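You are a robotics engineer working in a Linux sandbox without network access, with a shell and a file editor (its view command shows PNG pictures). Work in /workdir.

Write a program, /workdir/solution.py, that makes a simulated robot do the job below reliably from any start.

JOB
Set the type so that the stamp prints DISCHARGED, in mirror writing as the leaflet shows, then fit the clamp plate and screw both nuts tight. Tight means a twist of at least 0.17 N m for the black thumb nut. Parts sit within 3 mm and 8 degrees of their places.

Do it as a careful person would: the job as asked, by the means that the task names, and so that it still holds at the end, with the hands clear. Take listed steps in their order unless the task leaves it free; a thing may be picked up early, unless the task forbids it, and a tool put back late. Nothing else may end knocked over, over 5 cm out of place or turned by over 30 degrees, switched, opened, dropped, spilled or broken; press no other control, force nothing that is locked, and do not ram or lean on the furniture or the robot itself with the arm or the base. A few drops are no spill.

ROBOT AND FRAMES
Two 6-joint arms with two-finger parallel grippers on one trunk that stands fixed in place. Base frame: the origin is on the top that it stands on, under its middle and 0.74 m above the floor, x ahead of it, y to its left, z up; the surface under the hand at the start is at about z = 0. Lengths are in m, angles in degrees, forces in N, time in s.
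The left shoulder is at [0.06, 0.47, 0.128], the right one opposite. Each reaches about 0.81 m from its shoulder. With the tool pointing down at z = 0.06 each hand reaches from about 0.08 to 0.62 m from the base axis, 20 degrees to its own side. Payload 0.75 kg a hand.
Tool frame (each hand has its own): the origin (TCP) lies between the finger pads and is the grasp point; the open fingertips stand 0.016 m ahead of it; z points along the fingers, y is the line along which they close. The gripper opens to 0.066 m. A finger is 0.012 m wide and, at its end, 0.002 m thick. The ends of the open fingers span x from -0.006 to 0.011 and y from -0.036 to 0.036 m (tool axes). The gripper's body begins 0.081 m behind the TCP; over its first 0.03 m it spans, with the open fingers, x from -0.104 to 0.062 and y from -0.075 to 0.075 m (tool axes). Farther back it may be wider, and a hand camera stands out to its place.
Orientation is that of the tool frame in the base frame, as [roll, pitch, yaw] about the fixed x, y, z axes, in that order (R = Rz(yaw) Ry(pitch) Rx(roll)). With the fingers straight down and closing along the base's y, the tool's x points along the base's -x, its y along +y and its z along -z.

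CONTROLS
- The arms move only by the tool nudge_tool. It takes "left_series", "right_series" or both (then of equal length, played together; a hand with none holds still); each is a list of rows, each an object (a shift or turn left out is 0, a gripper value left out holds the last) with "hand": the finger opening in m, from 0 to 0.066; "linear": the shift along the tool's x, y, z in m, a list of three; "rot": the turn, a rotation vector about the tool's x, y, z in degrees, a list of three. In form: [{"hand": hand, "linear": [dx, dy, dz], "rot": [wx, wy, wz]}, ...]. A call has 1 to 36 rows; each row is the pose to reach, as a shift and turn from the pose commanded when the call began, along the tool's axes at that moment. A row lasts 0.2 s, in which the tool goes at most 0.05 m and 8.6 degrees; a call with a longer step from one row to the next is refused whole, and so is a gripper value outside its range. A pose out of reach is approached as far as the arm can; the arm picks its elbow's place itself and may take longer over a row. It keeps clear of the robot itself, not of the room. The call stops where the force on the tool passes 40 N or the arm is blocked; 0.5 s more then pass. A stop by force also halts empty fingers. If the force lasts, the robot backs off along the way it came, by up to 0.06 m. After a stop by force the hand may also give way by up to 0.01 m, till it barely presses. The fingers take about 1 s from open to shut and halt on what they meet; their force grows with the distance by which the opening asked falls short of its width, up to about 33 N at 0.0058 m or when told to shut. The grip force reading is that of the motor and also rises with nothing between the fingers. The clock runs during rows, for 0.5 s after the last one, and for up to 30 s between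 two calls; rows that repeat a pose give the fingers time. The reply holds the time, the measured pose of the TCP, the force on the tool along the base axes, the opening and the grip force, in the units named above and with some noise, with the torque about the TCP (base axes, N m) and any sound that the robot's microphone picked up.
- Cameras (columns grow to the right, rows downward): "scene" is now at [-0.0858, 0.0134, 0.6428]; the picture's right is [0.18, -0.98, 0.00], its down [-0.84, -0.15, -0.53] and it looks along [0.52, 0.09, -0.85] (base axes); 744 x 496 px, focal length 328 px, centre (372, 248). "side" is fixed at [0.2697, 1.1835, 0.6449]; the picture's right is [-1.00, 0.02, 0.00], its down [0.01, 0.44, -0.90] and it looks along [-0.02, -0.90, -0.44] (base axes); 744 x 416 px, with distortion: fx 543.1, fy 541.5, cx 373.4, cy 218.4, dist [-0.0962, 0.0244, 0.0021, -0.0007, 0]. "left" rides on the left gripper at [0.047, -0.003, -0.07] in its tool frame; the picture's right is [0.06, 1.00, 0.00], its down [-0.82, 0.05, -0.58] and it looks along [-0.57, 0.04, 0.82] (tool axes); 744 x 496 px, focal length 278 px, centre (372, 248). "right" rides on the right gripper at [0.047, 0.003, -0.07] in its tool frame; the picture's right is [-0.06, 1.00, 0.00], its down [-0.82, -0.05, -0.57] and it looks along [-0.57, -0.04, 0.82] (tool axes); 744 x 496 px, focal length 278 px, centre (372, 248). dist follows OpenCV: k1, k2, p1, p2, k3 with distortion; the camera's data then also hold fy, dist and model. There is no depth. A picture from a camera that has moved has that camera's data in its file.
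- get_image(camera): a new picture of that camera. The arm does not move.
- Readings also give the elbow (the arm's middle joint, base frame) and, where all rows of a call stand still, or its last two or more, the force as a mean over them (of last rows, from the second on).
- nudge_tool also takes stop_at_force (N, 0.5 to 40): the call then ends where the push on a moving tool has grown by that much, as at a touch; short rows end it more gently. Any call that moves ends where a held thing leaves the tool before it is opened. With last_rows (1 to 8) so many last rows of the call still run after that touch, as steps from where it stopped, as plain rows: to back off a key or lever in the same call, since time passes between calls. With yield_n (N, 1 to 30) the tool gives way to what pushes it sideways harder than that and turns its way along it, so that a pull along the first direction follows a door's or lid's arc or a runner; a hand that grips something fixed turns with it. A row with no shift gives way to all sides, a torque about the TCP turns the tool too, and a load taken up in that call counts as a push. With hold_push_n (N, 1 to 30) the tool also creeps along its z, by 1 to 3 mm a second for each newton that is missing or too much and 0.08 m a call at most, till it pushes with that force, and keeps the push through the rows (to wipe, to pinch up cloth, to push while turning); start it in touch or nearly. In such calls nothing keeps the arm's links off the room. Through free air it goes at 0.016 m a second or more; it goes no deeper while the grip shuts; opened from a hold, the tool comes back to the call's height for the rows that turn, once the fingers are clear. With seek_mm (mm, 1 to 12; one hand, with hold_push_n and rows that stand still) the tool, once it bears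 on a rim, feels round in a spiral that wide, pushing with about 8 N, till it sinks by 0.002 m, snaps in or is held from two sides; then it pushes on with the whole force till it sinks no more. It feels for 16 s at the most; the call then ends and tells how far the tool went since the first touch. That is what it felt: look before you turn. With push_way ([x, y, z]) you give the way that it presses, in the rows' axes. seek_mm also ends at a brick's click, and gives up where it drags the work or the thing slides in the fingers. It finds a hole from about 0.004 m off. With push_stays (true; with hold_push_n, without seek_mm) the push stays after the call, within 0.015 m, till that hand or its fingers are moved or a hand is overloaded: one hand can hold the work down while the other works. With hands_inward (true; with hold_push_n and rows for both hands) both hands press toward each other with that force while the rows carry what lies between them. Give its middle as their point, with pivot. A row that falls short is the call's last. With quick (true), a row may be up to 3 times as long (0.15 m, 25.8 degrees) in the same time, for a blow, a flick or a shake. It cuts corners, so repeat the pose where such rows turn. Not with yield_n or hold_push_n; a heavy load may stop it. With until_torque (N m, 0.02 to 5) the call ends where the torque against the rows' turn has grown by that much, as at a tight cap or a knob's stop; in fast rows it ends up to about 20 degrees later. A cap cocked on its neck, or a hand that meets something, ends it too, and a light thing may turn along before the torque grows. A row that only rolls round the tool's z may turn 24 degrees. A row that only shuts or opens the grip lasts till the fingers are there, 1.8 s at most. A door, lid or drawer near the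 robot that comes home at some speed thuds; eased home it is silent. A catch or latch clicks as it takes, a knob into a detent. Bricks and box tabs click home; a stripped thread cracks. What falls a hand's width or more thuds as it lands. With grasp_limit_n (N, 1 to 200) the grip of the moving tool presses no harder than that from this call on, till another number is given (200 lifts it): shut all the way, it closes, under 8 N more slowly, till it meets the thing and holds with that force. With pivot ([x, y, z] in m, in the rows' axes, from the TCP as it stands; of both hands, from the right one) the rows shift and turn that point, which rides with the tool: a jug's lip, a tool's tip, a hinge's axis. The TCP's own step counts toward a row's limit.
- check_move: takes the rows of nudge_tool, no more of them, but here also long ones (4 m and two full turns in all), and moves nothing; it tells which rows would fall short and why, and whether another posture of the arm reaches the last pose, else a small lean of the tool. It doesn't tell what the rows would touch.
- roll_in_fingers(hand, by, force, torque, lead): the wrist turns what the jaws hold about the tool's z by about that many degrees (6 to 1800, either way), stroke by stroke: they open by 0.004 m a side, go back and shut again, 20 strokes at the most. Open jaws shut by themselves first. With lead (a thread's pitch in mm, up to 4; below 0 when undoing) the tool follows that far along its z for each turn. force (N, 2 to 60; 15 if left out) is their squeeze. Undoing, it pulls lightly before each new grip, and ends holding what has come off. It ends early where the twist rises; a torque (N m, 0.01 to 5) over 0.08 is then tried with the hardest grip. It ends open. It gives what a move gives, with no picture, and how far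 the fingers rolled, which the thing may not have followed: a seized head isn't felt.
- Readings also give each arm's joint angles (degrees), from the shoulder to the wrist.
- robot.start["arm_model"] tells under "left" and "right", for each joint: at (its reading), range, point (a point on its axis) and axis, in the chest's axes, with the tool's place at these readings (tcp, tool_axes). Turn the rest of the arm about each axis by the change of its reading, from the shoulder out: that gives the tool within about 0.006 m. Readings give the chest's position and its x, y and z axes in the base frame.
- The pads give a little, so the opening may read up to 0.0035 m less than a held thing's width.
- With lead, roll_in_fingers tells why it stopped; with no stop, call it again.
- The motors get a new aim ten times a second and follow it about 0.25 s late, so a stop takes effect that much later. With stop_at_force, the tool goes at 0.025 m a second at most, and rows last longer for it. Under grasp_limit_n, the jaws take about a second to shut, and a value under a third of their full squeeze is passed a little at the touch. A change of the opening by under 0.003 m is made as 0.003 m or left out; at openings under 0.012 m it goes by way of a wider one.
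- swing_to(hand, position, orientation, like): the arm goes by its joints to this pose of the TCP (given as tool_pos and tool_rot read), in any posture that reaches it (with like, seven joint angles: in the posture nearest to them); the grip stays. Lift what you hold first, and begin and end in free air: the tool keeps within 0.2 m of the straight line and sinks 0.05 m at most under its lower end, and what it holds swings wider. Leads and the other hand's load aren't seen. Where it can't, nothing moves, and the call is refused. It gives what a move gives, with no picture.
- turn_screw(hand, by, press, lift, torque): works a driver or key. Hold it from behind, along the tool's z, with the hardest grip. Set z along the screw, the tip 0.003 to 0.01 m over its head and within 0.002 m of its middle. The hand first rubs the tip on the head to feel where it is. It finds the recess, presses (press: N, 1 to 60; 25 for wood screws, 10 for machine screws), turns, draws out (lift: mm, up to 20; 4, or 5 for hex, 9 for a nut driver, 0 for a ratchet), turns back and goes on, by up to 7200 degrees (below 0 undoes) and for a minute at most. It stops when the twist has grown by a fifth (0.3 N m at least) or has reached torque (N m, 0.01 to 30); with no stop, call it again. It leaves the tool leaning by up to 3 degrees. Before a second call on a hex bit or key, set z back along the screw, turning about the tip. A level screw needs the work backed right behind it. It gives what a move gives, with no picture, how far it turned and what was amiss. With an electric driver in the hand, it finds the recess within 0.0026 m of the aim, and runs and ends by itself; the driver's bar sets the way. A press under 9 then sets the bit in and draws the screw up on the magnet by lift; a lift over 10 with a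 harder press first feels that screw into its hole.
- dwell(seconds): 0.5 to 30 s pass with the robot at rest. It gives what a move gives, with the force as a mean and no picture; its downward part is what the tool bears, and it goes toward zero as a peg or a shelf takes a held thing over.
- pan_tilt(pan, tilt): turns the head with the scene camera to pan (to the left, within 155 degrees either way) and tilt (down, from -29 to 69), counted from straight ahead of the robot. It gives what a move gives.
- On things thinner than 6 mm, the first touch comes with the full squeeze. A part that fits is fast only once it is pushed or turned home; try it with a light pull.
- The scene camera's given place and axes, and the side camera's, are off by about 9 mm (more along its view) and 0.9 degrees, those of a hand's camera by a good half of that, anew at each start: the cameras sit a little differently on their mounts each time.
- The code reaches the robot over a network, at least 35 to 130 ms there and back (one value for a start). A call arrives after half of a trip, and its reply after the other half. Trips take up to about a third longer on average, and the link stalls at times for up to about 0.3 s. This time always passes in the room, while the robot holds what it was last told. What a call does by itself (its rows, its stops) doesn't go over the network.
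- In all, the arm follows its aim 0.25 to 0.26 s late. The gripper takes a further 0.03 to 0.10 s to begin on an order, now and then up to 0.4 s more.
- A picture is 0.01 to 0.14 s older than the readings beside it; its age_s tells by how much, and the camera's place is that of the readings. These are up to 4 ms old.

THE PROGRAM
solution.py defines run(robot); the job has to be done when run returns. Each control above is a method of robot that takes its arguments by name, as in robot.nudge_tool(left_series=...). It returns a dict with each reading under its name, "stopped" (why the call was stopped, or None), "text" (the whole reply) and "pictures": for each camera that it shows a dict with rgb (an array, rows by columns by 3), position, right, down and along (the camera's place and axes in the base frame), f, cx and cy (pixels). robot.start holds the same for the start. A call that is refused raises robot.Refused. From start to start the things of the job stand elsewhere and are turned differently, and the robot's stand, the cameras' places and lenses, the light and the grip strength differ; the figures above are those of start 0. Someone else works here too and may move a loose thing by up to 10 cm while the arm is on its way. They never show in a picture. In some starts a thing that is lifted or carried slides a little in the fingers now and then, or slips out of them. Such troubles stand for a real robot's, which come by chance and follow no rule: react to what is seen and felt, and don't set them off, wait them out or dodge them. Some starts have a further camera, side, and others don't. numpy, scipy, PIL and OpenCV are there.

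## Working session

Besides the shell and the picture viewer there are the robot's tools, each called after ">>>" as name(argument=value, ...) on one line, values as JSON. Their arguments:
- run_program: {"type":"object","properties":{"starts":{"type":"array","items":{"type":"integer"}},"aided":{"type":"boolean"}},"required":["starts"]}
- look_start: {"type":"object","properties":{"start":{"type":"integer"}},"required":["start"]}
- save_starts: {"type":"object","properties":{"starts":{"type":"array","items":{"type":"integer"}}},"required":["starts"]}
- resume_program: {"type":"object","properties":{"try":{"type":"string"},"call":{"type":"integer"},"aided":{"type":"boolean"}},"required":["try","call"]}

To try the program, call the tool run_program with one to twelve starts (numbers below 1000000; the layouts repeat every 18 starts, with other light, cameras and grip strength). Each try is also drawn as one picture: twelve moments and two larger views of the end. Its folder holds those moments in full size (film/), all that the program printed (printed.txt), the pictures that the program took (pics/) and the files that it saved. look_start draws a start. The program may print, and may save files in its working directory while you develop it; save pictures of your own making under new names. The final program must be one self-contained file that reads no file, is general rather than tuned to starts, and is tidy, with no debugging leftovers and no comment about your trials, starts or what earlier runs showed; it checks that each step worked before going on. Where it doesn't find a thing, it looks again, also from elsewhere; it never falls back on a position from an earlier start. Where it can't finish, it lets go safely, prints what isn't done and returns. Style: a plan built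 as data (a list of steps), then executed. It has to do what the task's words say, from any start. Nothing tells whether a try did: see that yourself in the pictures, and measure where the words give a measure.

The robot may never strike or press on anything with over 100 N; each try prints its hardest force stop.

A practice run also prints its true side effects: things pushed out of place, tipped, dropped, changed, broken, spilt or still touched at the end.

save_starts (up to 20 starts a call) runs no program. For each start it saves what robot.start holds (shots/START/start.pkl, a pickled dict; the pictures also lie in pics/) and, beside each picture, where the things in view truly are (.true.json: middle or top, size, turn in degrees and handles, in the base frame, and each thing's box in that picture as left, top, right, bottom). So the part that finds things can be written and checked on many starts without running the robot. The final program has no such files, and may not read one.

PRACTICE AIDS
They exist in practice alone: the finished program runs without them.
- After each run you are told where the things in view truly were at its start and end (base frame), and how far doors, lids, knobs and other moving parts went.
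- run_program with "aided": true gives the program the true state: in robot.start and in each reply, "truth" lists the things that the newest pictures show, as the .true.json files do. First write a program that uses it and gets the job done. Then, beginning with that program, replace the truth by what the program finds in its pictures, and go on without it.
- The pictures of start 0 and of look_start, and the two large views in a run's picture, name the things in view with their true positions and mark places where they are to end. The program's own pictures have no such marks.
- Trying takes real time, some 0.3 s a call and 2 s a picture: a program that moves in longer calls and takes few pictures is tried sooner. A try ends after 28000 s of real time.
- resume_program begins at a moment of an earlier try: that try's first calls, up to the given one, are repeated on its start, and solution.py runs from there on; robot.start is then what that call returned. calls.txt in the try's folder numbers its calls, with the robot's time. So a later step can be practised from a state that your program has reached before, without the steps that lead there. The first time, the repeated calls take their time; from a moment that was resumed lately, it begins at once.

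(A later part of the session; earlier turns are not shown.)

```bash
cd /workdir && cat parts/c_arm.py parts/e_grips.py
```

```text
# ---------------------------------------------------------------- one arm

JOINTS = [0, 1, 3, 4, 5, 6]
CAMERA_NOISE = spread((0.4, 0.4, 0.6), (0.2, 0.2, 0.12))
JOINT_NOISE = np.radians([0.12, 0.2, 0.2, 0.15, 0.15, 0.2])
TRAVEL_Z = 150.0


class Arm:
    """An arm with its camera. The true tool pose is base @ chain(readings + offsets)."""

    def __init__(self, robot, side):
        self.robot, self.side = robot, side
        model, chest = robot.start["arm_model"][side], np.array(robot.start["chest position"])
        self.rest = np.radians(model["at"])[JOINTS]
        self.limits = np.radians(model["range"])[JOINTS].T
        self.pivots = 1000 * (np.array(model["point"])[JOINTS] + chest)
        self.axes = np.array([axis / norm(axis) for axis in np.array(model["axis"])[JOINTS]])
        self.rest_pose = frame(1000 * (model["tcp"] + chest), model["tool_axes"])
        self.base, self.offsets = np.eye(4), np.zeros(6)
        self.handedness = np.sign(self.chain(self.rest)[1][5, 5])
        self.read(robot.start)
        picture = robot.start["pictures"][side]
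        camera = frame(1000 * np.array(picture["position"]), [picture[k] for k in ("right", "down", "along")])
        self.mount = inv(self.chain(self.q)[0]) @ camera
        self.mount_prior = self.mount, inv(spread(6, 0.7))
        self.base_prior = self.base
        self.sightings = []
        self.lag, self.known_reach = np.zeros((2, 6)), {}
        self.lose_command()

    # kinematics

    def chain(self, q):
        """The tool pose for these joint angles, and each joint's twist in the tool frame."""
        pose, twists = np.eye(4), []
        for axis, pivot, angle in zip(self.axes, self.pivots, q - self.rest):
            direction = pose[:3, :3] @ axis
            twists.append(np.r_[skew(apply(pose, pivot)) @ direction, direction])
            joint = exp6(np.r_[0, 0, 0, axis * angle])
            joint[:3, 3] = pivot - joint[:3, :3] @ pivot
            pose = pose @ joint
        pose = pose @ self.rest_pose
        return pose, adjoint(inv(pose)) @ np.transpose(twists)

    def unchain(self, pose, q):
        """The joint angles near q for a tool pose, or None."""
        for _ in range(25):
            reached, jacobian = self.chain(q)
            step = np.linalg.lstsq(jacobian, log6(inv(reached) @ pose), rcond=None)[0]
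            q = q + step * min(1.0, 0.4 / (abs(step).max() + 1e-12))
            if abs(step).max() < 1e-5:
                return q
        return None

    def tool_at(self, q):
        return self.base @ self.chain(q + self.offsets)[0]

    @property
    def tool(self):
        return self.tool_at(self.q)

    @property
    def shoulder(self):
        return apply(self.base, self.pivots[1])

    def solve(self, pose, margin=4.0):
        """The joint readings for a tool pose with the elbow up and bent, or None."""
        local = inv(self.base) @ pose
        way = local[:3, 3] - 200 * local[:3, 2] - self.pivots[1]
        if norm(way) > 598:
            return None
        seed = np.array([np.arctan2(way[1], way[0]) * self.axes[0, 2], 0.3, 1.4, 0, 1.3, 0])
        seed[5] = log6(inv(self.chain(seed)[0]) @ local)[5] * self.handedness
        q = self.unchain(local, seed)
        if q is None:
            return None
        q = wrap(q - self.offsets, 2 * np.pi)
        inside = (q > self.limits[0] + np.radians(margin)) & (q < self.limits[1] - np.radians(margin))
        return q if inside.all() and abs(q[3]) < 1.9 and q[4] > 0.2 else None

    def joints_for(self, pose):
        q = self.solve(pose, margin=-1)
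        if q is None:
            raise Failed(f"a pose is out of the {self.side} arm's reach")
        return q

    # moving

    def read(self, reply):
        def reading(name):
            return np.array(reply[f"{self.side}_{name}"], float)

        pose = shift(*1000 * reading("tool_pos"))
        pose[:3, :3] = Rotation.from_euler("xyz", reading("tool_rot"), degrees=True).as_matrix()
        angles = np.radians(reading("joint angles"))[JOINTS]
        finer = self.unchain(pose, angles)
        self.q = finer if finer is not None and abs(finer - angles).max() < 0.01 else angles
        self.opening = 1000 * float(reading("gripper_width"))
        self.force = self.base[:3, :3] @ reading("wrist_force")
        return reply

    def aim_for(self, q, ways=0):
        """The command that brings the joints to q against weight and friction, each moving up (1) or down (-1)."""
        reach = norm((self.chain(q)[0][:3, 3] - self.pivots[1])[:2]) / 1000
        hang = np.radians([0, 2.3 * reach - 0.1, 0.55, 0, 0, 0]) + self.lag.mean(0)
        friction = np.radians([0.3, 0.1 + 1.4 * reach, 0.5, 0.18, 0.2, 0.38]) + (self.lag[0] - self.lag[1]) / 2
        return np.clip(q - hang + ways * np.maximum(friction, 0), self.limits[0] + 0.01, self.limits[1] - 0.01)

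    def synchronise(self):
        """Commands the last aim outright, in free air, so that the rows' origin is known."""
        orientation = Rotation.from_matrix(self.command[:3, :3]).as_euler("xyz", degrees=True)
        try:
            self.read(self.robot.swing_to(hand=self.side, position=(self.command[:3, 3] / 1000).tolist(),
                                          orientation=orientation.tolist(),
                                          like=np.insert(np.degrees(self.aim), 2, 0).tolist()))
            self.adrift = False
        except self.robot.Refused:
            pass

    def lose_command(self):
        """Guesses the commanded pose after a call in which the robot chose it."""
        self.aim = self.aim_for(self.q)
        self.command, self.adrift = self.chain(self.aim)[0], True

    def relax(self):
        """Ends a push, so that the tool stays where it is when it lets go."""
        self.lose_command()
        self.synchronise()

    def rows(self, aims):
        rows, last = [], np.zeros(3)
        for aim in aims:
            step = log6(inv(self.command) @ self.chain(aim)[0])
            other_way = step[3:] * (1 - 2 * np.pi / (norm(step[3:]) + 1e-9))
            last = min(step[3:], other_way, key=lambda rotation: norm(rotation - last))
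            rows.append({"linear": (step[:3] / 1000).tolist(), "rot": np.degrees(last).tolist()})
        return rows

    def play(self, aims, opening=None, **options):
        """Sends joint commands as rows. Gives why the robot stopped, or None."""
        for first in range(0, len(aims), 36):
            rows = self.rows(aims[first:first + 36])
            if opening is not None:
                rows[0]["hand"] = float(np.clip(opening, 0, 66)) / 1000
            stopped = self.read(self.robot.nudge_tool(**{f"{self.side}_series": rows}, **options))["stopped"]
            self.aim = aims[first:first + 36][-1]
            self.command = self.chain(self.aim)[0]
            if stopped or "hold_push_n" in options:
                self.lose_command()
                return stopped
        return None

    def path(self, start, end, step):
        """Joint readings from start to end, the tool going evenly in height and in distance from the shoulder."""
        first, last = self.tool_at(start), self.tool_at(end)
        ends = np.array([first[:3, 3], last[:3, 3]]) - self.shoulder
        radii = norm(ends[:, :2], axis=1)
        bearings = np.unwrap(np.arctan2(ends[:, 1], ends[:, 0]))
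        length = norm([np.diff(radii), np.diff(ends[:, 2]), np.diff(bearings) * radii.max()])
        rotation = log6(inv(first) @ last) * (0, 0, 0, 1, 1, 1)
        direct = norm(rotation) < 1.4 and abs(end - start)[5] < 2.6
        swing = norm(rotation) if direct else abs(end - start)[[0, 3, 5]].sum()
        count = int(max(length / step, swing / np.radians(min(step, 6)))) + 1
        readings = [start]
        for share in np.arange(1, count + 1) / count:
            q = start + (end - start) * share
            radius, bearing, height = (np.interp(share, (0, 1), v) for v in (radii, bearings, ends[:, 2]))
            pose = first @ exp6(rotation * share) if direct else self.tool_at(q)
            pose[:3, 3] = self.shoulder + (radius * np.cos(bearing), radius * np.sin(bearing), height)
            exact = self.unchain(inv(self.base) @ pose, readings[-1] + self.offsets)
            readings.append(q if exact is None else exact - self.offsets)
        return readings[1:]

    def follow(self, readings, opening=None, **options):
        """Leads the joints through these readings, each commanded ahead by its friction."""
        aims = [self.aim_for(q, np.clip((q - before) * len(readings) / np.radians(0.08), -1, 1))
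                for before, q in zip([self.q] + readings, readings)]
        if opening is not None:
            aims += aims[-1:] * (2 + int(abs(opening - self.opening) / 12) - len(aims))
        return self.play(aims, opening, **options)

    def route(self, poses, step):
        readings = [self.q]
        for pose in poses:
            readings += self.path(readings[-1], self.joints_for(pose), step)
        return readings[1:]

    def move(self, *poses, step=25.0, opening=None):
        """Moves through free air, through each of the poses."""
        readings = [self.q] + self.route(poses, step)
        stopped = self.follow(readings[1:], opening)
        if stopped or norm(self.tool[:3, 3] - poses[-1][:3, 3]) > 20:
            self.lose_command()
            raise Failed(f"the {self.side} arm did not get through: {stopped}")
        if self.adrift:
            self.synchronise()
        else:
            self.learn_lag(readings[-1], readings[-1] - readings[-2], 0.15)

    def learn_lag(self, goal, change, rate):
        """Follows load and friction by where the joints came to rest, on their way down and on their way up."""
        share = np.array([change < 0, change > 0]) + 0.4 * np.array([change > 0, change < 0])
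        step = rate * share * (abs(change) > 2e-4) * np.clip(self.q - goal, -0.02, 0.02)
        self.lag = np.clip(self.lag + step, -0.01, 0.01)

    def lower(self, pose, step=3.0, force=14):
        """Moves slowly to a pose at which something may be touched. Gives how far above it the tool is."""
        self.follow(self.route([pose], step), stop_at_force=force)
        return self.tool[2, 3] - pose[2, 3]

    def sink(self, z):
        """Lowers the tool to this height straight from where it rests. Gives how far above it the tool is."""
        return self.lower(shift(z=z - self.tool[2, 3]) @ self.tool, step=2)

    def touch(self, z):
        """Lowers the tool till its load bears on something at about this height. Gives how far above it that is."""
        pose = shift(z=z - self.tool[2, 3]) @ self.tool
        for depth in (2, 3.5, 5, 6.5, 8):
            if self.lower(shift(z=-depth) @ pose, step=2, force=10) > 2.6 or self.adrift or self.force[2] > 6:
                break
        return self.tool[2, 3] - z

    def seek(self, width, push):
        """Feels round in a spiral, pushing down. Gives whether the held part sank nearby or could not be moved."""
        before, down = self.tool, inv(self.base @ self.command)[:3, :3] @ (0, 0, -1)
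        self.play([self.aim] * 3, hold_push_n=push, seek_mm=width, push_way=down.tolist())
        way = (self.tool - before)[:3, 3]
        self.relax()
        return norm(way[:2]) < (width + 1.5 if way[2] < -1.3 else 1.5)

    def over(self, pose):
        """A reachable pose above this one, high enough to pass over everything, with the tool hanging straighter."""
        tilt, outward = np.cross(pose[:3, 2], (0, 0, -1)), np.cross(pose[:3, 3] - self.shoulder, (0, 0, 1))
        straighten = tilt / (norm(tilt) + 1e-9) * (180 - lean(pose))
        shares = (1, 0.7, 0.35, 0) if lean(pose) < 155 else (0, 1)
        for stretch, share, roll in itertools.product((0, 8, 16), shares, (0, 12, -12, 30, -30)):
            leaning = turn(*outward / norm(outward) * stretch) @ turn(*straighten * share)
            rotation = leaning @ shift(*-pose[:3, 3]) @ pose @ turn(z=roll)
            above = shift(*pose[:2, 3], max(pose[2, 3], TRAVEL_Z)) @ rotation
            if self.solve(above, margin=1) is not None:
                return above
        return None

    def clear_of_robot(self, pose):
        """Whether the gripper keeps its distance from the arm's own foot and from the scene camera's post."""
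        body = apply(inv(self.base) @ pose, BODY_POINTS)
        from_foot = np.hypot(norm((body - self.pivots[1])[:, :2], axis=1), 2 * np.maximum(body[:, 2] - 90, 0))
        return (from_foot.min() > 94 and norm(body[:, :2], axis=1).min() > 40
                and norm((pose[:3, 3] - self.shoulder)[:2]) > 125)

    def reaches(self, pose):
        """Whether the tool can come down to this pose from above."""
        key = (pose[:3] * (50, 50, 50, 0.5)).round().astype(int).tobytes()
        if key not in self.known_reach:
            self.known_reach[key] = (self.clear_of_robot(pose) and self.solve(pose) is not None
                                     and self.solve(shift(z=55) @ pose, 2) is not None and self.over(pose) is not None)
        return self.known_reach[key]

    def vias(self, pose):
        """The poses by which the tool gets to this one."""
        here = self.tool
        if apart(here, pose) < 30:
            return [pose]
        overs = [self.over(end) for end in (here, pose)]
        return [above for above in overs if above is not None] + [pose]

    def travel(self, pose, opening=None):
        self.move(*self.vias(pose), opening=opening)

    def allows(self, *poses):
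        """Whether the robot would go there by way of these poses without coming too near itself."""
        readings = self.route(self.vias(poses[0]) + list(poses[1:]), 40)
        rows = self.rows(readings[::-1 - len(readings) // 30][::-1])
        return "every row is in reach" in self.robot.check_move(**{f"{self.side}_series": rows})["text"]

    def settle(self, pose, mm=(0.5, 0.5, 1.0), degrees=1.0, point=(0, 0, 0), tries=8):
        """Brings a point of the tool within these tolerances of where the pose has it, moving few joints."""
        weights = 1 / np.sqrt(np.diag(spread(mm, degrees)))
        goal = pose @ shift(*point)
        for attempt in range(tries + 1):
            error = weights * log6(inv(self.tool @ shift(*point)) @ goal)
            if abs(error).max() < 1 or attempt == tries:
                return abs(error).max() < 1
            if attempt > 1 and self.tool[2, 3] > pose[2, 3] + 6:
                raise Failed(f"something is in the {self.side} hand's way")
            jacobian = weights[:, None] * (adjoint(inv(shift(*point))) @ self.chain(self.q + self.offsets)[1])
            choices = []
            for moving in list(itertools.product((False, True), repeat=6))[1:]:
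                part = jacobian * moving
                change = np.linalg.lstsq(part, error, rcond=1e-6)[0]
                choices.append((norm(error - part @ change) ** 2 + 0.2 * norm(part * JOINT_NOISE) ** 2, change))
            change = min(choices, key=lambda choice: choice[0])[1]
            wanted = self.q + change
            if self.play([self.aim_for(wanted, np.sign(np.round(change, 6)))] * 2):
                raise Failed(f"the {self.side} arm was stopped")
            self.learn_lag(wanted, change, 0.3)

    def grip(self, opening, **options):
        """Moves only the fingers."""
        self.play([self.aim] * 4, opening, **options)
        return self.opening

    def roll(self, q):
        """The last joint's angle in degrees, counted about the tool's z."""
        return np.degrees(q[5]) * self.handedness

    def twist(self, roll, step=8.4, **options):
        """Turns the last joint alone to this roll. Gives why the robot stopped, or None."""
        degrees = roll - self.roll(self.q)
        change, count = np.eye(6)[5] * np.radians(degrees) * self.handedness, int(abs(degrees) / step) + 1
        return self.play([self.aim + change * k / count for k in range(1, count + 1)], **options)

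    # looking

    def snap(self):
        picture = self.robot.get_image(camera=self.side)["pictures"][self.side]
        view = View(picture["rgb"], picture["f"], self.tool @ self.mount)
        view.q, view.opening = self.q, self.opening
        return view

    def place(self, view, parts=(), lost=False):
        """Masks the fingers and corrects the view's pose, and the calibration, by the board's edges."""
        tool = self.tool_at(view.q)
        view.pose = tool @ self.mount
        for s in (1, -1):
            view.cover(view.project(apply(tool, (FINGER_SHADE + np.array([0, view.opening / 2, 0])) * (1, s, 1))))
        carry = adjoint(view.pose)
        if lost:
            board, view.score, information = lock_board(view)
        else:
            jacobian = self.camera_jacobian(view.q)[1]
            doubt = carry @ (jacobian @ self.covariance @ jacobian.T + CAMERA_NOISE) @ carry.T
            board, view.score, information = fit([(BOARD, view.without(parts))], np.eye(4), 2 * doubt,
                                                 WIDE if len(self.sightings) < 8 else NEAR)
        if view.score > 0.5:
            view.pose = inv(board) @ view.pose
            information = inv(inv(carry.T @ information @ carry + 1e-4 * np.eye(6)) + CAMERA_NOISE)
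            self.sightings.append((view.q, view.pose, information))
            self.calibrate()
        view.tool = view.pose @ inv(self.mount)
        return view

    def camera_jacobian(self, q):
        """The camera's pose and its twists for changes of the base, the joint offsets and the mount."""
        pose, twists = self.chain(q + self.offsets)
        jacobian = np.c_[adjoint(inv(pose @ self.mount)), adjoint(inv(self.mount)) @ twists, np.eye(6)]
        return self.base @ pose @ self.mount, jacobian

    def calibrate(self):
        """Fits base, joint offsets and camera mount to all camera poses that were measured."""
        prior, self.known_reach = np.zeros((18, 18)), {}
        prior[:6, :6], prior[12:, 12:] = inv(spread((20, 20, 8), (0.7, 0.7, 1.5))), self.mount_prior[1]
        prior[6:12, 6:12] = np.eye(6) / np.radians(2.5) ** 2
        for lenience in (1e6, 1e4, 400, 50, 12, 12) if len(self.sightings) < 10 else (12,):
            total = prior.copy()
            pull = prior @ np.r_[log6(inv(self.base) @ self.base_prior), -self.offsets,
                                 log6(inv(self.mount) @ self.mount_prior[0])]
            for q, camera, information in self.sightings[:30] + self.sightings[30:][-60:]:
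                model, jacobian = self.camera_jacobian(q)
                miss = log6(inv(model) @ camera)
                weighted = jacobian.T @ information / (1 + miss @ information @ miss / lenience)
                total += weighted @ jacobian
                pull += weighted @ miss
            self.covariance = inv(total)
            change = self.covariance @ pull
            self.base, self.mount = self.base @ exp6(change[:6]), self.mount @ exp6(change[12:])
            self.offsets = self.offsets + change[6:12]

    def between_jaws(self, view):
        """The view in the tool frame, with all that lies between the jaws in sight."""
        inner = copy.copy(view)
        inner.pose, inner.free, inner.edge_maps = self.mount, view.free.copy(), {}
        room = list(itertools.product((-14, 14), (-view.opening / 2 - 1.5, view.opening / 2 + 1.5), (-8, 40)))
        cv2.fillConvexPoly(inner.free, cv2.convexHull(inner.project(room).astype(np.int32)), 1)
        return inner

    def see_fingers(self, views):
        """Measures the camera's mount by the fingers' dark outline in pictures with one opening."""
        brightest = np.max([view.rgb for view in views], 0)
        outline = View(np.minimum(brightest.mean(2, keepdims=True), 130).repeat(3, 2), views[0].focal, self.mount)
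        fingers, across = finger_solid(views[0].opening), np.arange(-16, 16.1, 0.6)
        guesses = [scan(fingers, outline, np.eye(4), self.mount @ shifts(across, across, depth) @ inv(self.mount))[1]
                   for depth in range(-27, 28, 3)]
        carry = adjoint(self.mount)
        doubt = carry @ spread(6, 0.7) @ carry.T
        fits = [fit([(fingers, outline)], guess, doubt, WIDE, np.eye(4)) for guess in guesses]
        tool, score, information = max(fits, key=lambda found: found[1])
        if score > 0.7:
            self.mount = inv(tool) @ self.mount
            self.mount_prior = self.mount, carry.T @ information @ carry + inv(spread(6, 0.7))
        return score > 0.7


# ---------------------------------------------------------------- room for the gripper, and ways to hold a part

def grid(x, y, z, step):
    return list(itertools.product(*(np.linspace(*r, int(np.ptp(r) / step) + 2 - (r[0] == r[1])) for r in (x, y, z))))


FINGER_POINTS = np.array([p for d in (0, 4, 8, 13, 19, 26, 34, 42) for p in
                          grid((-1.2 - 0.364 * d, 8.6 + 0.2 * d), (0, 1.7 + 0.444 * d), (FINGER_TIP - d,) * 2, 7)]
                         + grid((-22, 18), (10, 42), (-60, -30), 14))
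BODY_POINTS = np.array(grid((-35, 35), (-75, 75), (-90, -62), 16) + grid((-104, -50), (-25, 25), (-130, -86), 20)
                       + grid((40, 55), (-11, 11), (-90, -74), 20) + grid((-35, 35), (-35, 35), (-235, -115), 36))
LEAFLET = [box((163 + 0.68 * z, 370), (-213, 213), (0, z + 13)) for z in range(0, 270, 13)]
FIXTURES = np.array([box(BOARD_X, (-BOARD_Y, BOARD_Y), (-20, BOARD_TOP)), box((-999, 999), (-999, 999), (-50, 0)),
                     box((-21, 21), (-112, 112), (0, SLOT_FLOOR)), box((-16, 16), (-70, 70), (0, SLOT_RIM))]
                    + [box((x - 14.6, x + 14.6), (y - 9.1, y + 9.1), (0, 13)) for x, y in POCKETS]
                    + [b for s in (1, -1) for b in (box((-30, 30), (s * 73, s * 117), (0, 64)),
                                                    box((-5, 5), (s * 93, s * 103), (0, STUD_TOP)),
                                                    box((83, 137), (s * 54, s * 66), (0, 18)),
                                                    box((106, 114), (s * 186, s * 194), (0, 18)))]
                    + LEAFLET)
FINGER_ENDS = [(-1.2, 0, FINGER_TIP), (8.6, 0, FINGER_TIP)]
PINCH = shift(z=9)
# Grips across the plate: how far from its middle, and the tool's pitch. With no room for them, an end is taken.
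PLATE_GRIPS = [(0, 0), (0, -15), (0, 15), (19, 0), (-19, 0), (0, -28), (0, 28), (19, -28), (-19, 28)]


def distances(points, boxes):
    """Each point's signed distance from the nearest box."""
    outside = np.maximum(boxes[:, :3] - points[:, None], points[:, None] - boxes[:, 3:6])
    return (norm(np.maximum(outside, 0), axis=2) + np.minimum(outside.max(2), 0)).min(1)


def clearance(tool, opening, parts):
    """The room that is left round the gripper beyond a margin that grows with the distance from its tips."""
    fingers = FINGER_POINTS + (0, opening / 2, 0)
    local = np.vstack([fingers, fingers * (1, -1, 1), BODY_POINTS])
    points = apply(tool, local)
    near = (FIXTURES[:, :3] < points.max(0) + 15).all(1) & (FIXTURES[:, 3:6] > points.min(0) - 15).all(1)
    near[1] = True
    room = distances(points, FIXTURES[near])
    for part in parts:
        if part.kind == "plate" or norm(part.middle - tool[:3, 3]) < 220:
            boxes = part.solid.boxes + (0, 0, 0, 0, 0, 2.5 * (part.kind == "slug"), 0)
            room = np.minimum(room, distances(apply(inv(part.pose), points), boxes))
    return (room - 1 - 0.04 * (FINGER_TIP - local[:, 2])).min()


class Grip:
    """An arm's hold on a part: the part's pose in the tool frame, and the part's axis along which the jaws close."""

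    def __init__(self, arm, part, tool, axis, width, play):
        self.arm, self.part, self.axis, self.width, self.opening = arm, part, axis, width, width + play
        self.held = inv(tool) @ part.pose
        self.pinched = apply(inv(self.held), PINCH[:3, 3])

    def tool_for(self, pose):
        return pose @ inv(self.held)

    def release(self, pose):
        """Where to let go of a part that is to rest in this pose: higher, if the fingers reach below a lying slug."""
        if self.part.kind != "slug" or lean(pose) < 45:
            return pose
        on_bare_table = shift(-700, 0, -self.part.at(pose).corners[:, 2].min()) @ pose
        return shift(z=np.clip(0.5 - clearance(self.tool_for(on_bare_table), self.opening, []), 0, 7)) @ pose

    def close_on(self, pose):
        """Takes a part's pose in the tool frame and squares and centres it as the closing jaws do."""
        axis = pose[:3, self.axis] * np.sign(pose[1, self.axis])
        middle = apply(pose, self.pinched)
        square = exp6(np.r_[0, 0, 0, np.cross(axis, (0, 1, 0)) * (self.part.kind != "nut")])
        self.held = shift(*middle * (1, 0, 1)) @ square @ shift(*-middle) @ pose

    def measure(self, solid, views, guess, along, down, tip):
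        """The held pose near a guess, by views in the tool frame, and its score. The jaws leave three ways free."""
        carry = adjoint(inv(guess) @ PINCH)
        covariance = carry @ spread((along, 0.15, down), (0.4, tip, 0.3)) @ carry.T
        return fit([(solid, view) for view in views], guess, covariance, FINE)[:2]


def holds(part, pitches, skew):
    """Tool poses on a part, the plainest first, each with the closing axis, the width and the play of the jaws.

    Jaws that come at a slug askew need more play, and turn it square as they close.
    """
    def down_to(tool, z):
        return shift(z=z - apply(tool, FINGER_ENDS)[:, 2].min()) @ tool

    ground = part.corners[:, 2].min()
    if part.kind == "plate":
        poses = [part.pose, part.level.pose][:1 + part.upright]
        for pose, height, (aside, pitch), flip in itertools.product(poses, (-3, 0.8), PLATE_GRIPS, (0, 180)):
            tool = turn(z=flip) @ hanging(0, aside, 2.5, -90, pitch) @ shift(-3.5, 0, -9)
            yield pose @ down_to(tool, height), 0, 38, 10
        for pitch, end, flip in itertools.product((0, -15, 15, -28, 28), (89.25, -89.25), (0, 180)):
            yield part.pose @ down_to(hanging(0, end, 2.5, flip, pitch) @ shift(-3.5, 0, -9), 0.5), 1, 41.5, 10
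    elif part.kind == "nut":
        flat = abs(part.pose[2, 2]) > 0.94
        yaws = range(0, 360, 20) if flat else heading(part.pose, 2) + np.array([0, 180])
        for pitch, play, yaw in itertools.product(pitches, (10, 6), yaws):
            tool = hanging(*apply(part.pose, (0, 0, 8)), yaw, pitch) @ shift(-3 * bool(pitch), 0, -12)
            yield down_to(tool, ground + (3.5 if part.upright else 2)) if flat else tool, 0, NUT_WIDTH, play
    else:
        for pitch, play, (axis, width), flip in itertools.product(pitches, (10, 6), enumerate((16, 11, 30)), (0, 180)):
            if abs(part.pose[2, axis]) > 0.4:
                continue
            for height in (24.25,) if part.upright else ((19, 23, 15), (19, 23, 15, 10), (15,))[axis]:
                tool = hanging(*apply(part.pose, (0, 0, height)), heading(part.pose, axis) - 90 + flip + skew, pitch)
                tool = tool @ shift(-0.3 if part.upright and abs(pitch) < 25 else -3, 0, -9)
                tool = max(tool, down_to(tool, ground + 2), key=lambda pose: pose[2, 3])
                _, across, along = apply(inv(part.pose) @ tool, FINGER_POINTS).T
                if axis or along[abs(across) < 6.5].min(initial=99) > 9.8:
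                    yield tool, axis, width, play + 0.4 * abs(skew)


def free_spots(parts, near, giver, takers):
    """Places on the board and the table with room to put a part, which one arm reaches and one of some others."""
    places = itertools.product(range(-175, 240, 15), range(-405, 406, 15))
    spots = np.array([(x, y, BOARD_TOP * on_board(x, y) + 0.5) for x, y in places
                      if on_board(x, y, 20) or not on_board(x, y, -40)])
    room = np.minimum(distances(spots, FIXTURES[2:4]) - 25, distances(spots, FIXTURES[4:]))
    for part in parts:
        room = np.minimum(room, distances(apply(inv(part.pose), spots), part.solid.boxes) - 14)
    ranges = [norm((spots - arm.shoulder)[:, :2], axis=1) for arm in (giver, *takers)]
    stretch = np.maximum(ranges[0], np.min(ranges[1:], 0))
    from_post = norm(apply(inv(giver.base), spots)[:, :2], axis=1)
    costs = (0.5 * norm((spots - near)[:, :2], axis=1) - 6 * np.minimum(room, 35) + 120 * (spots[:, 2] < 5)
             + 2 * np.maximum(stretch - 480, 0))
    usable = (room > 19) & (stretch < 590) & (np.min(ranges, 0) > 230) & (from_post > 120)
    return [spots[k] - (0, 0, 0.5) for k in np.argsort(costs) if usable[k]]
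```

```bash
cd /workdir && sed -n 1,330p parts/f_job.py
```

```text
# ---------------------------------------------------------------- the job

PLAIN_PITCHES = (0, -10, 10, -20, 20, -30, 30, -42, 42)
SETTING_PITCHES = (0, -10, 10, -20, 15)
RAISING_PITCHES = (33, -52, -46, 38, -56, 28)
# What a grip has to make do with, in order: the least room round it, and how many degrees askew it is.
CONCESSIONS = ((0.3, 0), (-1.5, 0), (0.3, 20), (0.3, -20), (-1.5, 38), (-1.5, -38), (-4, 0), (-4, 28), (-4, -28))
SECOND_TRIES = ((0, 0), (0, 0), (0, 0.7), (0, -0.7), (0, 0), (0.8, 0), (-0.8, 0))
NUT_OPENING = NUT_WIDTH + 10
# Strokes on a nut: squeeze in N, degrees in all and in a row, and the torque in N m that ends them.
RUNNING, TIGHTENING, PROVING = (12, 300, 8.4, 0.06), (200, 36, 2, 0.3), (200, 18, 1, 0.2)


def slot_pose(index):
    return shift(0, (index - 4.5) * SLOT_PITCH, SLOT_FLOOR)


def round_nut(sign):
    """The tool pose in which the fingers take the nut on a stud, however far down it is."""
    return hanging(0, sign * STUD_Y, PLATE_TOP + 3.8 + FINGER_TIP)


def homes(plate):
    """The plate's two poses on its supports, the nearer one first."""
    return sorted((PLATE_HOME, PLATE_HOME @ turn(z=180)), key=lambda pose: apart(pose, plate.pose))


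def same_letter(pose, letter):
    """The slug poses that print the same as this one."""
    return [pose, pose @ turn(z=180)] if letter in SYMMETRIC else [pose]


class Job:
    def __init__(self, robot):
        self.robot = robot
        self.arms = {side: Arm(robot, side) for side in SIDES}
        self.parking, self.away = {}, None
        self.parts, self.grip, self.missed_grips = [], None, []
        self.surveys, self.type_read = 0, False

    # getting to know the arms and the table

    def clear_view(self):
        """Parks both arms beside the board and finds it with the scene camera."""
        for side, sign in zip(SIDES, (1, -1)):
            arm = self.arms[side]
            arm.synchronise()
            arm.move(arm.base @ hanging(300, 470 * sign, 280), opening=66)
            self.parking[side] = arm.q
        for pan, tilt in ((0, 58), (12, 50), (-12, 64)):
            self.robot.pan_tilt(pan=pan, tilt=tilt)
            board, score = board_in_scene(self.robot.get_image(camera="scene")["pictures"]["scene"])
            if score > 0.45:
                for arm in self.arms.values():
                    arm.base = arm.base_prior = inv(shift(*board[:2, 3]) @ turn(z=heading(board)))
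                return
        raise Failed("the board is not to be seen")

    def calibrate(self, side):
        """Finds the arm's joint offsets and its camera's mount from pictures of the board and the fingers."""
        arm, sign, views = self.use(self.arms[side]), 1 if side == "left" else -1, []
        arm.sightings = []
        for x, y, z, yaw, pitch in ((20, 220, 200, 0, 0), (0, 120, 210, -45, 10), (0, 200, 220, -95, 0),
                                    (-30, 180, 180, 40, -12), (40, 170, 190, -60, -10)):
            poses = [hanging(x, sign * (y + out), z, sign * yaw, pitch) for out in range(0, 200, 25)]
            pose = next((pose for pose in poses if arm.solve(pose) is not None), None)
            if pose is not None:
                arm.travel(pose, opening=66)
                views.append(arm.snap())
        if len(views) < 3 or not arm.see_fingers(views):
            raise Failed(f"the {side} camera does not show its fingers")
        for view in views:
            arm.place(view, lost=True)
        if len(arm.sightings) < 3:
            raise Failed(f"the {side} camera does not show the board")

    def use(self, arm):
        """Parks the other arm."""
        if self.away not in (None, arm):
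            self.park()
        self.away = arm
        return arm

    def park(self):
        if self.away:
            self.away.travel(self.away.tool_at(self.parking[self.away.side]))
        self.away = None

    def look(self, arm):
        if self.grip:
            self.grip.part.pose = arm.tool @ self.grip.held
        return arm.place(arm.snap(), self.parts)

    def look_down(self, x, y, z, yaws):
        """A picture whose clear upper part shows this place, taken by the nearer arm that reaches it."""
        for arm in sorted(self.arms.values(), key=lambda arm: norm(arm.shoulder[:2] - (x, y))):
            for out, yaw, pitch in itertools.product(range(0, 200, 20), yaws, (0, -15)):
                pose = hanging(x + out, y, z, yaw * np.sign(arm.shoulder[1]), pitch)
                if norm((pose[:3, 3] - arm.shoulder)[:2]) < 210:
                    continue
                if arm.solve(pose) is not None and clearance(pose, 66, self.parts) > 5:
                    self.use(arm).travel(pose, opening=66)
                    return [self.look(arm)]
                if out > 0 and norm((pose[:3, 3] - arm.shoulder)[:2]) > 300:
                    break
        return []

    def survey(self):
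        """Looks over the board and the table, from other places each time. Gives whether the board is in its place."""
        x, y, yaw = ((10, 0, -90), (-45, 30, -75), (70, -25, -100))[self.surveys % 3]
        outermost = 455 if self.surveys else 385
        strips = range(-outermost, outermost + 1, 70)[::1 if self.away is self.arms["right"] else -1]
        self.surveys += 1
        self.parts = [part for part in self.parts if part.fitted]
        views = [view for strip in strips for view in self.look_down(x, strip + y, 150, (yaw, yaw + 25))]
        plate_on = any(part.kind == "plate" for part in self.parts)
        if plate_on:
            self.parts = [part for part in self.parts if part.kind != "nut"] + list(nuts_on_studs(views))
        self.parts += find_parts(views, self.parts)
        if not plate_on:
            self.parts += filter(None, [find_plate(views)])
            if sum(part.kind == "slug" for part in self.parts) < len(POCKETS):
                self.parts += filter(None, [find_stray_slug(views, self.parts)])
        elif sum(part.kind == "nut" for part in self.parts) < 2:
            self.parts += filter(None, [find_stray_nut(views, self.parts)])
        return np.median([view.score for view in views]) > 0.55

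    # planning

    def others(self, part):
        return [other for other in self.parts if other is not part]

    def grips(self, part, others, pitches, least, suits=lambda grip: True, skew=0):
        """The grips on a part that an arm reaches and that leave the least room asked for."""
        arms = sorted(self.arms.values(), key=lambda arm: abs(norm((arm.shoulder - part.middle)[:2]) - 300))
        for tool, *jaws in holds(part, pitches, skew):
            if any(apart(tool, missed) < 7 for missed in self.missed_grips):
                continue
            grips = [grip for grip in (Grip(arm, part, tool, *jaws) for arm in arms) if suits(grip)]
            if grips and clearance(tool, grips[0].opening, others) > least:
                yield from (grip for grip in grips if grip.arm.reaches(tool))

    def deliveries(self, part, others, targets, least=0.0):
        """The grips that take the part straight to one of the target poses, each with that pose."""
        def target_for(grip):
            for target in targets:
                tool = grip.tool_for(target)
                if (grip.axis and target[2, 3] > 60) or (part.kind == "slug" and tool[1, 0] < 0.5):
                    continue
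                if grip.arm.reaches(tool) and (part.kind != "nut" or abs(grip.arm.joints_for(tool)[5]) < 0.6):
                    return target
            return None

        if part.upright or part.kind == "plate":
            pitches = SETTING_PITCHES if part.kind == "slug" else (0,)
            for grip in self.grips(part, others, pitches, least, lambda grip: target_for(grip) is not None):
                yield grip, target_for(grip)

    def delivery(self, part, targets, least):
        """The first delivery that the robot allows, or None."""
        return next(((grip, target) for grip, target in self.deliveries(part, self.others(part), targets, least)
                     if self.allowed(grip, part.pose) and self.allowed(grip, target)), None)

    def spot_for(self, grip, rest, useful, takers, patience=150):
        """A pose, resting in this way, in which the grip can leave its part and from which the job goes on."""
        others, release = self.others(grip.part), grip.release(rest)
        spots = free_spots(others, grip.part.middle, grip.arm, takers)
        for spot, yaw in itertools.product(spots[:20] + spots[20::1 + len(spots) // patience], range(0, 360, 30)):
            pose = shift(*spot) @ turn(z=yaw) @ rest
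            tool = grip.tool_for(shift(*spot) @ turn(z=yaw) @ release)
            if (grip.arm.reaches(tool) and clearance(tool, grip.opening, others) > 0.2 and useful(pose)
                    and self.allowed(grip, pose)):
                return pose
        return None

    def detour(self, part, targets, least, skew):
        """A grip that brings the part nearer to a delivery, with the pose to leave it in, or None."""
        others, takers = self.others(part), self.arms.values()

        def delivers(pose):
            return not targets or next(self.deliveries(part.at(pose), others, targets, 1.0), None) is not None

        def tippings(lying, rest, room):
            def suits(grip):
                return grip.axis < 2 and clearance(grip.tool_for(shift(-500) @ rest), grip.width + 10, []) > 0

            return self.grips(lying, others, RAISING_PITCHES, room, suits)

        plain = self.grips(part, others, PLAIN_PITCHES, least, skew=skew)
        if part.kind == "plate":
            return self.delivery(part, homes(part)[:1], least) if apart(part.pose, homes(part)[0]) > 6 else None
        if part.upright:
            if targets:
                takers = {grip.arm for grip, _ in self.deliveries(part.at(targets[0]), [], targets, -np.inf)}
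            choices = [(plain, np.eye(4), delivers)]
        elif lean(part.pose) > 140:
            choices = [(tippings(part, rest, least), rest, lambda pose: True) for rest in RESTS[part.kind]]
        else:
            rest = max(RESTS[part.kind], key=lambda rest: rest[2, :3] @ part.pose[2, :3])
            choices = [(tippings(part, np.eye(4), least), np.eye(4), lambda pose: True),
                       (plain, rest, lambda pose: next(tippings(part.at(pose), np.eye(4), 0.5), None) is not None)]
        for grips, rest, useful in choices:
            for grip in itertools.islice((grip for grip in grips if self.allowed(grip, part.pose)), 6 if takers else 0):
                pose = self.spot_for(grip, rest, useful, takers)
                if pose is not None:
                    return grip, pose
        return None

    def allowed(self, grip, pose):
        """Whether the robot would bring the grip to where it has its part in this pose."""
        tool = grip.tool_for(pose)
        return self.use(grip.arm).allows(shift(z=55) @ tool, tool)

    def fetch(self, part, targets):
        """Gets the part into a grip that can bring it to one of the targets, moving it first if need be."""
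        for _ in range(6):
            for least, skew in CONCESSIONS:
                direct = self.delivery(part, targets, least)
                grip, pose = direct or self.detour(part, targets, least, skew) or (None, None)
                if grip:
                    self.take(grip)
                    if direct:
                        return pose
                    self.put_down(pose)
                    break
            else:
                break
            if not targets and part.upright:
                return None
        self.missed_grips = []
        raise Failed(f"there is no way to take a {part.kind}")

    # handling

    def see_resting(self, part, views):
        """Checks that the part is where it was, and measures it again."""
        seen = fit_resting(part.at(part.pose), views, stages=((8, 3), (5, 2), (3, 1), (3, 0.6)))
        if seen.score < 0.28 or norm(seen.middle - part.middle) > 6:
            raise Failed(f"a {part.kind} is not where it was")
        part.pose, part.score = seen.pose, seen.score

    def take(self, grip):
        arm, part, views = self.use(grip.arm), grip.part, []
        up = np.array([0, 0, 1])
        if part.kind == "plate":
            up = np.cross(grip.tool_for(part.pose)[:3, 1], part.pose[:3, 1 - grip.axis])
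            up *= np.sign(up[2])
        arm.travel(shift(*55 * up) @ grip.tool_for(part.pose), opening=grip.opening)
        arm.synchronise()
        for height in (55, 22):
            if views:
                arm.move(shift(*height * up) @ grip.tool_for(part.pose))
            views.append(self.look(arm))
            self.see_resting(part, views)
        place = arm.tool @ inv(views[-1].tool) @ part.pose
        tool = grip.tool_for(place)
        arm.settle(shift(*22 * up) @ tool, mm=(0.8, 1.0, 2.0), degrees=1.5, tries=4)
        self.missed_grips.append(grip.tool_for(part.pose))
        if arm.lower(tool, step=4) > 5:
            raise Failed(f"the fingers do not get down round a {part.kind}")
        if not arm.adrift:
            arm.settle(tool, mm=(1.0, 1.5, 1.3), degrees=2.0, tries=2)
        if not -3.5 < arm.grip(0) - grip.width < 1.5:
            raise Failed(f"the jaws did not close on a {part.kind}")
        self.missed_grips.pop()
        grip.close_on(inv(arm.tool) @ place)
        self.grip = grip
        arm.move(shift(z=35) @ tool, step=8)
        view = arm.between_jaws(self.look_at_held())
        guess = scan(part.solid, view, grip.held, shifts(np.arange(-2.4, 2.5, 0.3), 0, 0), 1.0)[1]
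        grip.held, part.score = grip.measure(part.solid, [view], guess, 1.5, 0.5, 1.0)

    def look_at_held(self):
        if abs(self.grip.arm.opening - self.grip.width) > 4:
            raise Failed(f"a {self.grip.part.kind} has slipped out of the fingers")
        return self.look(self.grip.arm)

    def still_held(self, view):
        """Whether the view shows the part in the fingers about as it was last measured."""
        grip = self.grip
        held, score = grip.measure(grip.part.solid, [grip.arm.between_jaws(view)], grip.held, 0.4, 0.3, 0.6)
        corners = np.clip(grip.part.at(grip.held).corners, -115, 115)
        moved = norm(apply(held @ inv(grip.held), corners) - corners, axis=1).max()
        if score < (0.17 if grip.part.kind == "nut" else 0.25) or moved > 1.2:
            return False
        grip.held, grip.part.score = held, score
        return True

    def study_held(self):
        """Measures a part that has slid in the fingers, against plain ground and in changing light."""
        grip, arm, part = self.grip, self.grip.arm, self.grip.part
        sign, views = np.sign(arm.shoulder[1]), []
        for yaw, pitch in ((-90, 0), (-50, 15), (-10, -10)):
            poses = [hanging(0, sign * y, 175, sign * yaw, pitch) for y in range(180, 400, 25)]
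            arm.travel(min(poses, key=lambda pose: arm.solve(pose) is None))
            views.append(arm.between_jaws(self.look_at_held()))
        solid = lettered_slug(part.letter) if part.letter else part.solid
        slides = shifts(np.arange(-8, 8.1, 0.5), 0, np.arange(-5, 12.1, 0.5))
        tips = [PINCH @ turn(y=tip) @ inv(PINCH) for tip in ((0,) if part.kind == "nut" else range(-36, 37, 3))]
        guesses = [(grip.held, 0.03)]
        for view in views:
            scans = [scan(solid, view, tip @ grip.held, slides, 1.0) for tip in tips]
            guesses += [(pose, 0.0) for _, pose in sorted(scans, key=lambda found: -found[0])[:4]]
        fits = [(*grip.measure(solid, views, guess, 1.2, 1.2, 3.0), bonus) for guess, bonus in guesses]
        grip.held, part.score, _ = max(fits, key=lambda found: found[1] + found[2])

    def hover(self, pose, height, doubt=False):
        """Brings the held part this high over a pose. Gives a view from there that confirms the hold, or None."""
        grip, arm = self.grip, self.grip.arm
        for attempt in range(3):
            if attempt or doubt:
                self.study_held()
            tool = grip.tool_for(pose)
            if (arm.solve(tool, margin=0) is None or arm.over(tool) is None
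                    or clearance(tool, grip.width, self.others(grip.part)) < -4):
                raise Failed(f"a {grip.part.kind} has turned in the fingers")
            if norm(arm.tool[:3, 3] - tool[:3, 3]) > height + 10:
                arm.travel(shift(z=height + 22) @ tool)
                arm.synchronise()
                if not self.still_held(self.look_at_held()):
                    continue
            arm.move(shift(z=height) @ grip.tool_for(pose), step=5)
            view = self.look_at_held()
            if self.still_held(view):
                return view
        return None

    def let_go(self):
```

```bash
cd /workdir && sed -n 330,600p parts/f_job.py; cat parts/g_run.py
```

```text
    def let_go(self):
        """Opens the jaws and lifts them clear."""
        grip, arm = self.grip, self.grip.arm
        arm.relax()
        grip.part.pose = arm.tool @ grip.held
        arm.grip(grip.opening)
        self.grip = None
        arm.move(shift(z=45) @ arm.tool, step=8)

    def put_down(self, pose):
        """Leaves the held part in this pose, and looks at it there."""
        grip, arm, part = self.grip, self.grip.arm, self.grip.part
        self.hover(grip.release(pose), 10)
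        arm.touch(grip.tool_for(grip.release(pose))[2, 3])
        self.let_go()
        part.pose = shift(*(part.middle - part.at(pose).middle) * (1, 1, 0)) @ pose
        if part.kind == "slug" and part.upright and not part.letter:
            x, y, _ = part.middle
            views = [view for yaw in (-90, 0) for view in self.look_down(x, y, 105, (yaw, yaw + 45))]
            seen = upright_slug(views, x, y, pose[2, 3], reach=9)
            if not (seen and seen.letter):
                raise Failed("a slug's letter cannot be read")
            part.pose, part.letter = seen.pose, seen.letter
        else:
            self.see_resting(part, [self.look(arm)])

    def see_holder(self, view):
        """The holder's pose as this view shows it, in the arm's reckoning: it has a little play in its cradle."""
        if view.score < 0.3:
            raise Failed("the board is not where it was")
        holder, score, _ = fit([(HOLDER, view.without(self.parts))], np.eye(4),
                               spread((0.5, 0.5, 0.2), (0.1, 0.1, 0.2)), FINE)
        return self.away.tool @ inv(view.tool) @ (holder if score > 0.4 else np.eye(4))

    def aim_at(self, target, height, doubt=False):
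        """The tool pose that has the held part at a pose on the holder, by one picture of both from this height."""
        view = self.hover(target, height, doubt)
        if view is None:
            raise Failed(f"a {self.grip.part.kind} is not to be made out in the fingers")
        return self.see_holder(view) @ target @ inv(self.grip.held)

    def insert(self, target, rims, mm, degrees):
        """Lowers the held part to its target, aiming anew over each of the rims that are this much higher."""
        grip, arm = self.grip, self.grip.arm
        for attempt, aside in enumerate(SECOND_TRIES):
            goal = shift(*aside) @ self.aim_at(target, rims[0] + 4, doubt=attempt == 4)
            for rim in rims:
                arm.settle(shift(z=rim + 2.5) @ goal, mm, degrees, point=grip.held[:3, 3])
                if arm.sink(goal[2, 3] + rim - 3.7) > 2 and attempt % 2:
                    arm.seek(2, 8)
                if arm.tool[2, 3] > goal[2, 3] + rim - 1.7:
                    break
            else:
                if arm.sink(goal[2, 3] - 1) < 5:
                    return
            arm.move(shift(z=rims[0] + 4) @ goal, step=3)
        raise Failed(f"a {grip.part.kind} does not go into its place")

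    def see_seated(self, part, seat, views):
        """Whether the views show a part in its seat."""
        seen = fit_resting(part.at(seat), views, 0.7, 2)
        return seen.score > 0.33 and norm(seen.middle - part.at(seat).middle) < 2.5

    def straddle(self, arm, pose, opening):
        """Brings the open fingers down round something on the holder."""
        self.use(arm).travel(shift(z=30) @ pose, opening=opening)
        arm.settle(shift(z=22) @ pose, mm=(1, 1, 2), degrees=2, tries=4)
        if arm.sink(pose[2, 3]) > 4:
            raise Failed("the fingers do not get down to the holder")

    def centre(self, arm, pose):
        """Centres the open fingers on a place on the holder."""
        if arm.adrift:
            arm.synchronise()
        move = apply(self.see_holder(self.look(arm)), pose[:3, 3]) - pose[:3, 3]
        arm.settle(shift(*move) @ pose, mm=(0.6, 0.6, 1.5), degrees=(1, 1, 5), tries=5)

    def straighten(self, index):
        """Closes the jaws gently at a slot, so that a slug that leans there drops back in."""
        slot = slot_pose(index)
        for grip, _ in itertools.islice(self.deliveries(Part("slug", slot), [], [slot], -np.inf), 1):
            self.straddle(grip.arm, grip.tool_for(slot), 45)
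            self.centre(grip.arm, grip.tool_for(slot))
            grip.arm.grip(0, grasp_limit_n=12)
            grip.arm.grip(45, grasp_limit_n=200)
            grip.arm.move(shift(z=45) @ grip.arm.tool, step=8)

    def stroke(self, arm, sign, squeeze, degrees, step, torque):
        """Takes the nut on a stud and turns it on. Gives whether it resisted with this torque."""
        pose = round_nut(sign)
        pose = pose @ turn(z=-degrees / 2 - arm.roll(arm.joints_for(pose)))
        if norm(arm.tool[:3, 3] - pose[:3, 3]) > 10:
            self.straddle(arm, pose, NUT_OPENING)
        arm.twist(-degrees / 2)
        self.centre(arm, pose)
        if abs(arm.grip(0, grasp_limit_n=squeeze) - NUT_WIDTH) > 3:
            raise Failed("a nut is not on its stud")
        stopped = arm.twist(degrees / 2, step, until_torque=torque)
        arm.grip(NUT_OPENING, grasp_limit_n=200)
        return "torque" in (stopped or "")

    # the steps

    def loose(self, kind):
        return [part for part in self.parts if part.kind == kind and not part.fitted]

    def set_letter(self, index):
        letter, slot = WORD[index], slot_pose(index)
        if sum(part.fitted for part in self.parts) > index:
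            return
        for part in sorted(self.loose("slug"), key=lambda part: -part.middle[1]):
            missing = not any(other.letter == letter for other in self.loose("slug"))
            if part.middle[2] > 60 or (missing and not part.letter):
                self.fetch(part, [])
        slugs = [part for part in self.loose("slug") if part.letter == letter]
        if not slugs:
            raise Failed(f"no slug with {letter} is to be seen")
        slug = slugs[0]
        target = self.fetch(slug, same_letter(slot, letter))
        self.insert(target, [SLOT_RIM - SLOT_FLOOR], (0.35, 0.45, 1.2), 1.0)
        self.let_go()
        if not self.see_seated(slug, target, [self.look(self.away)]):
            raise Failed(f"the {letter} does not sit in its slot")
        slug.pose, slug.fitted = target, True

    def misprints(self):
        """The slots that do not show their letter the right way up."""
        unread = list(range(len(WORD)))
        for x, z, yaw in ((0, 155, -90), (-25, 170, -45), (20, 185, -110)):
            views = [view for y in (-45, 0, 45) for view in self.look_down(x, y, z, (yaw, yaw + 25))]
            for index in list(unread):
                slot = slot_pose(index)
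                pose, letter, match, _ = read_letter(views, *slot[:2, 3], SLOT_FLOOR + LETTER_Z)
                turned = wrap(heading(pose), 180 if letter in SYMMETRIC else 360)
                if match > 0.56 and letter == WORD[index] and abs(turned) < 10 and norm((pose - slot)[:2, 3]) < 1.8:
                    unread.remove(index)
            if not unread:
                break
        return unread

    def check_type(self):
        """Reads the type. From a slot on that straightening does not put right, it is taken out and set again."""
        for index in range(len(WORD)):
            self.set_letter(index)
        wrong = self.misprints()
        for index in wrong:
            self.straighten(index)
        wrong = wrong and self.misprints()
        if wrong:
            for part in self.parts:
                part.fitted = part.fitted and part.middle[1] < slot_pose(wrong[0] - 0.5)[1, 3]
            raise Failed(f"letter {wrong[0] + 1} does not read as it should")
        self.type_read = True

    def fit_plate(self):
        """Sets the plate on the studs. After a trouble the type is uncovered and read again first."""
        plates = self.loose("plate")
        if not plates:
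            raise Failed("the plate is not to be seen")
        if plates[0].middle[2] > 60:
            self.put_down(self.fetch(plates[0], homes(plates[0])[:1]))
        if not self.type_read:
            self.check_type()
        seat = shift(z=COLLAR_TOP)
        target = self.fetch(plates[0], [seat, seat @ turn(z=180)])
        self.insert(target, [SLOT_FLOOR + 28.2 - COLLAR_TOP, STUD_TOP - COLLAR_TOP], (0.4, 0.35, 1.2), (0.5, 0.4, 0.2))
        self.let_go()
        if not self.see_seated(plates[0], target, [self.look(self.away)]):
            raise Failed("the plate does not sit on its collars")
        plates[0].pose, plates[0].fitted = target, True

    def nut_on(self, sign):
        nuts = (part for part in self.parts if part.kind == "nut" and part.fitted)
        return next((nut for nut in nuts if sign * nut.middle[1] > 0), None)

    def start_nut(self, sign):
        """Sets a nut on its stud and gives it the first turn."""
        if self.nut_on(sign):
            return
        nuts = sorted(self.loose("nut"), key=lambda nut: -sign * nut.middle[1])
        if not nuts:
            raise Failed("no nut is to be seen")
        nut = nuts[0]
        target = self.fetch(nut, [shift(0, sign * STUD_Y, STUD_TOP) @ turn(z=yaw) for yaw in range(0, 360, 20)])
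        grip, arm = self.grip, self.grip.arm
        for attempt, aside in enumerate(SECOND_TRIES):
            goal = shift(*aside) @ self.aim_at(target, 6, doubt=attempt == 4)
            arm.settle(shift(z=2.5) @ goal, (0.4, 0.4, 1.2), 1.0, point=grip.held[:3, 3])
            above = arm.touch(goal[2, 3])
            if above < -1.3 or (above < 2.5 and arm.seek(2.5, 8) and arm.touch(goal[2, 3] - 2) < 2.5):
                break
            arm.move(shift(z=6) @ goal, step=3)
        else:
            raise Failed("a nut does not go onto its stud")
        nut.pose, nut.fitted, self.grip = nut_seat(sign), True, None
        arm.twist(150, until_torque=0.1)
        arm.relax()
        arm.grip(NUT_OPENING)

    def tighten_nut(self, sign):
        """Runs a nut down till it bears, tightens it, and tries it once more."""
        self.start_nut(sign)
        arm = min(self.arms.values(), key=lambda arm: (not arm.reaches(round_nut(sign)), arm is not self.away))
        for _ in range(14):
            if self.stroke(arm, sign, *RUNNING):
                self.stroke(arm, sign, *TIGHTENING)
                self.stroke(arm, sign, *TIGHTENING)
                if self.stroke(arm, sign, *PROVING):
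                    break
        else:
            raise Failed("a nut does not get tight")
        arm.move(shift(z=45) @ arm.tool, step=8)
        if not self.see_seated(self.nut_on(sign), nut_seat(sign), [self.look(arm)]):
            raise Failed("a nut does not bear on the plate")

    def lay_aside(self):
        """Puts down the part that is still held."""
        grip, arm, part = self.grip, self.grip.arm, self.grip.part
        arm.move(shift(z=max(0, 135 - arm.tool[2, 3])) @ arm.tool, step=10)
        if part.kind == "plate":
            poses = (pose for pose in homes(part) if arm.reaches(grip.tool_for(pose)))
        else:
            poses = (self.spot_for(grip, rest, lambda pose: True, [arm], 30) for rest in [np.eye(4), *RESTS[part.kind]])
        pose = next((pose for pose in poses if pose is not None), None)
        if pose is not None:
            self.put_down(pose)

    def let_be(self):
        """Leaves the working hand empty and clear of everything."""
        arm = self.away
        if arm is None:
            return
        if self.grip and abs(arm.opening - self.grip.width) < 4:
            self.lay_aside()
        self.grip = None
        arm.grip(arm.opening + 10, grasp_limit_n=200)
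        arm.move(shift(z=45 * (arm.tool[2, 3] < 130)) @ arm.tool, step=10)

    def recover(self):
        """Starts afresh after a trouble: with an empty hand and a new look at everything."""
        self.type_read = False
        self.let_be()
        if self.surveys and not self.survey():
            self.park()
            self.clear_view()
            for side in SIDES:
                self.calibrate(side)
            self.survey()


def plan():
    """The job as a list of (what it does, method, arguments)."""
    return [("find the board", Job.clear_view, ()),
            *[(f"calibrate the {side} arm", Job.calibrate, (side,)) for side in SIDES],
            ("find the parts", Job.survey, ()),
            *[(f"set letter {index + 1}, {letter}", Job.set_letter, (index,)) for index, letter in enumerate(WORD)],
            ("check the type", Job.check_type, ()),
            ("fit the clamp plate", Job.fit_plate, ()),
            ("start the right nut", Job.start_nut, (-1,)),
            ("tighten the right nut", Job.tighten_nut, (-1,)),
            ("start the left nut", Job.start_nut, (1,)),
            ("tighten the left nut", Job.tighten_nut, (1,)),
            ("take the hands clear", Job.park, ())]


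def attempt(job, name, *actions):
    """Whether the actions went through. A trouble is printed."""
    try:
        for action in actions:
            action()
        return True
    except (Failed, job.robot.Refused) as trouble:
        print(f"{name}: {trouble}")
        return False


def execute(job, steps, attempts=10):
    for number, (name, method, arguments) in enumerate(steps):
        step = functools.partial(method, job, *arguments)
        if not (attempt(job, name, step) or any(attempt(job, name, job.recover, step) for _ in range(attempts - 1))):
            any(attempt(job, "let go", job.let_be, job.park) for _ in range(3))
            print("Not done:", "; ".join(name for name, _, _ in steps[number:]))
            return


def run(robot):
    execute(Job(robot), plan())
```

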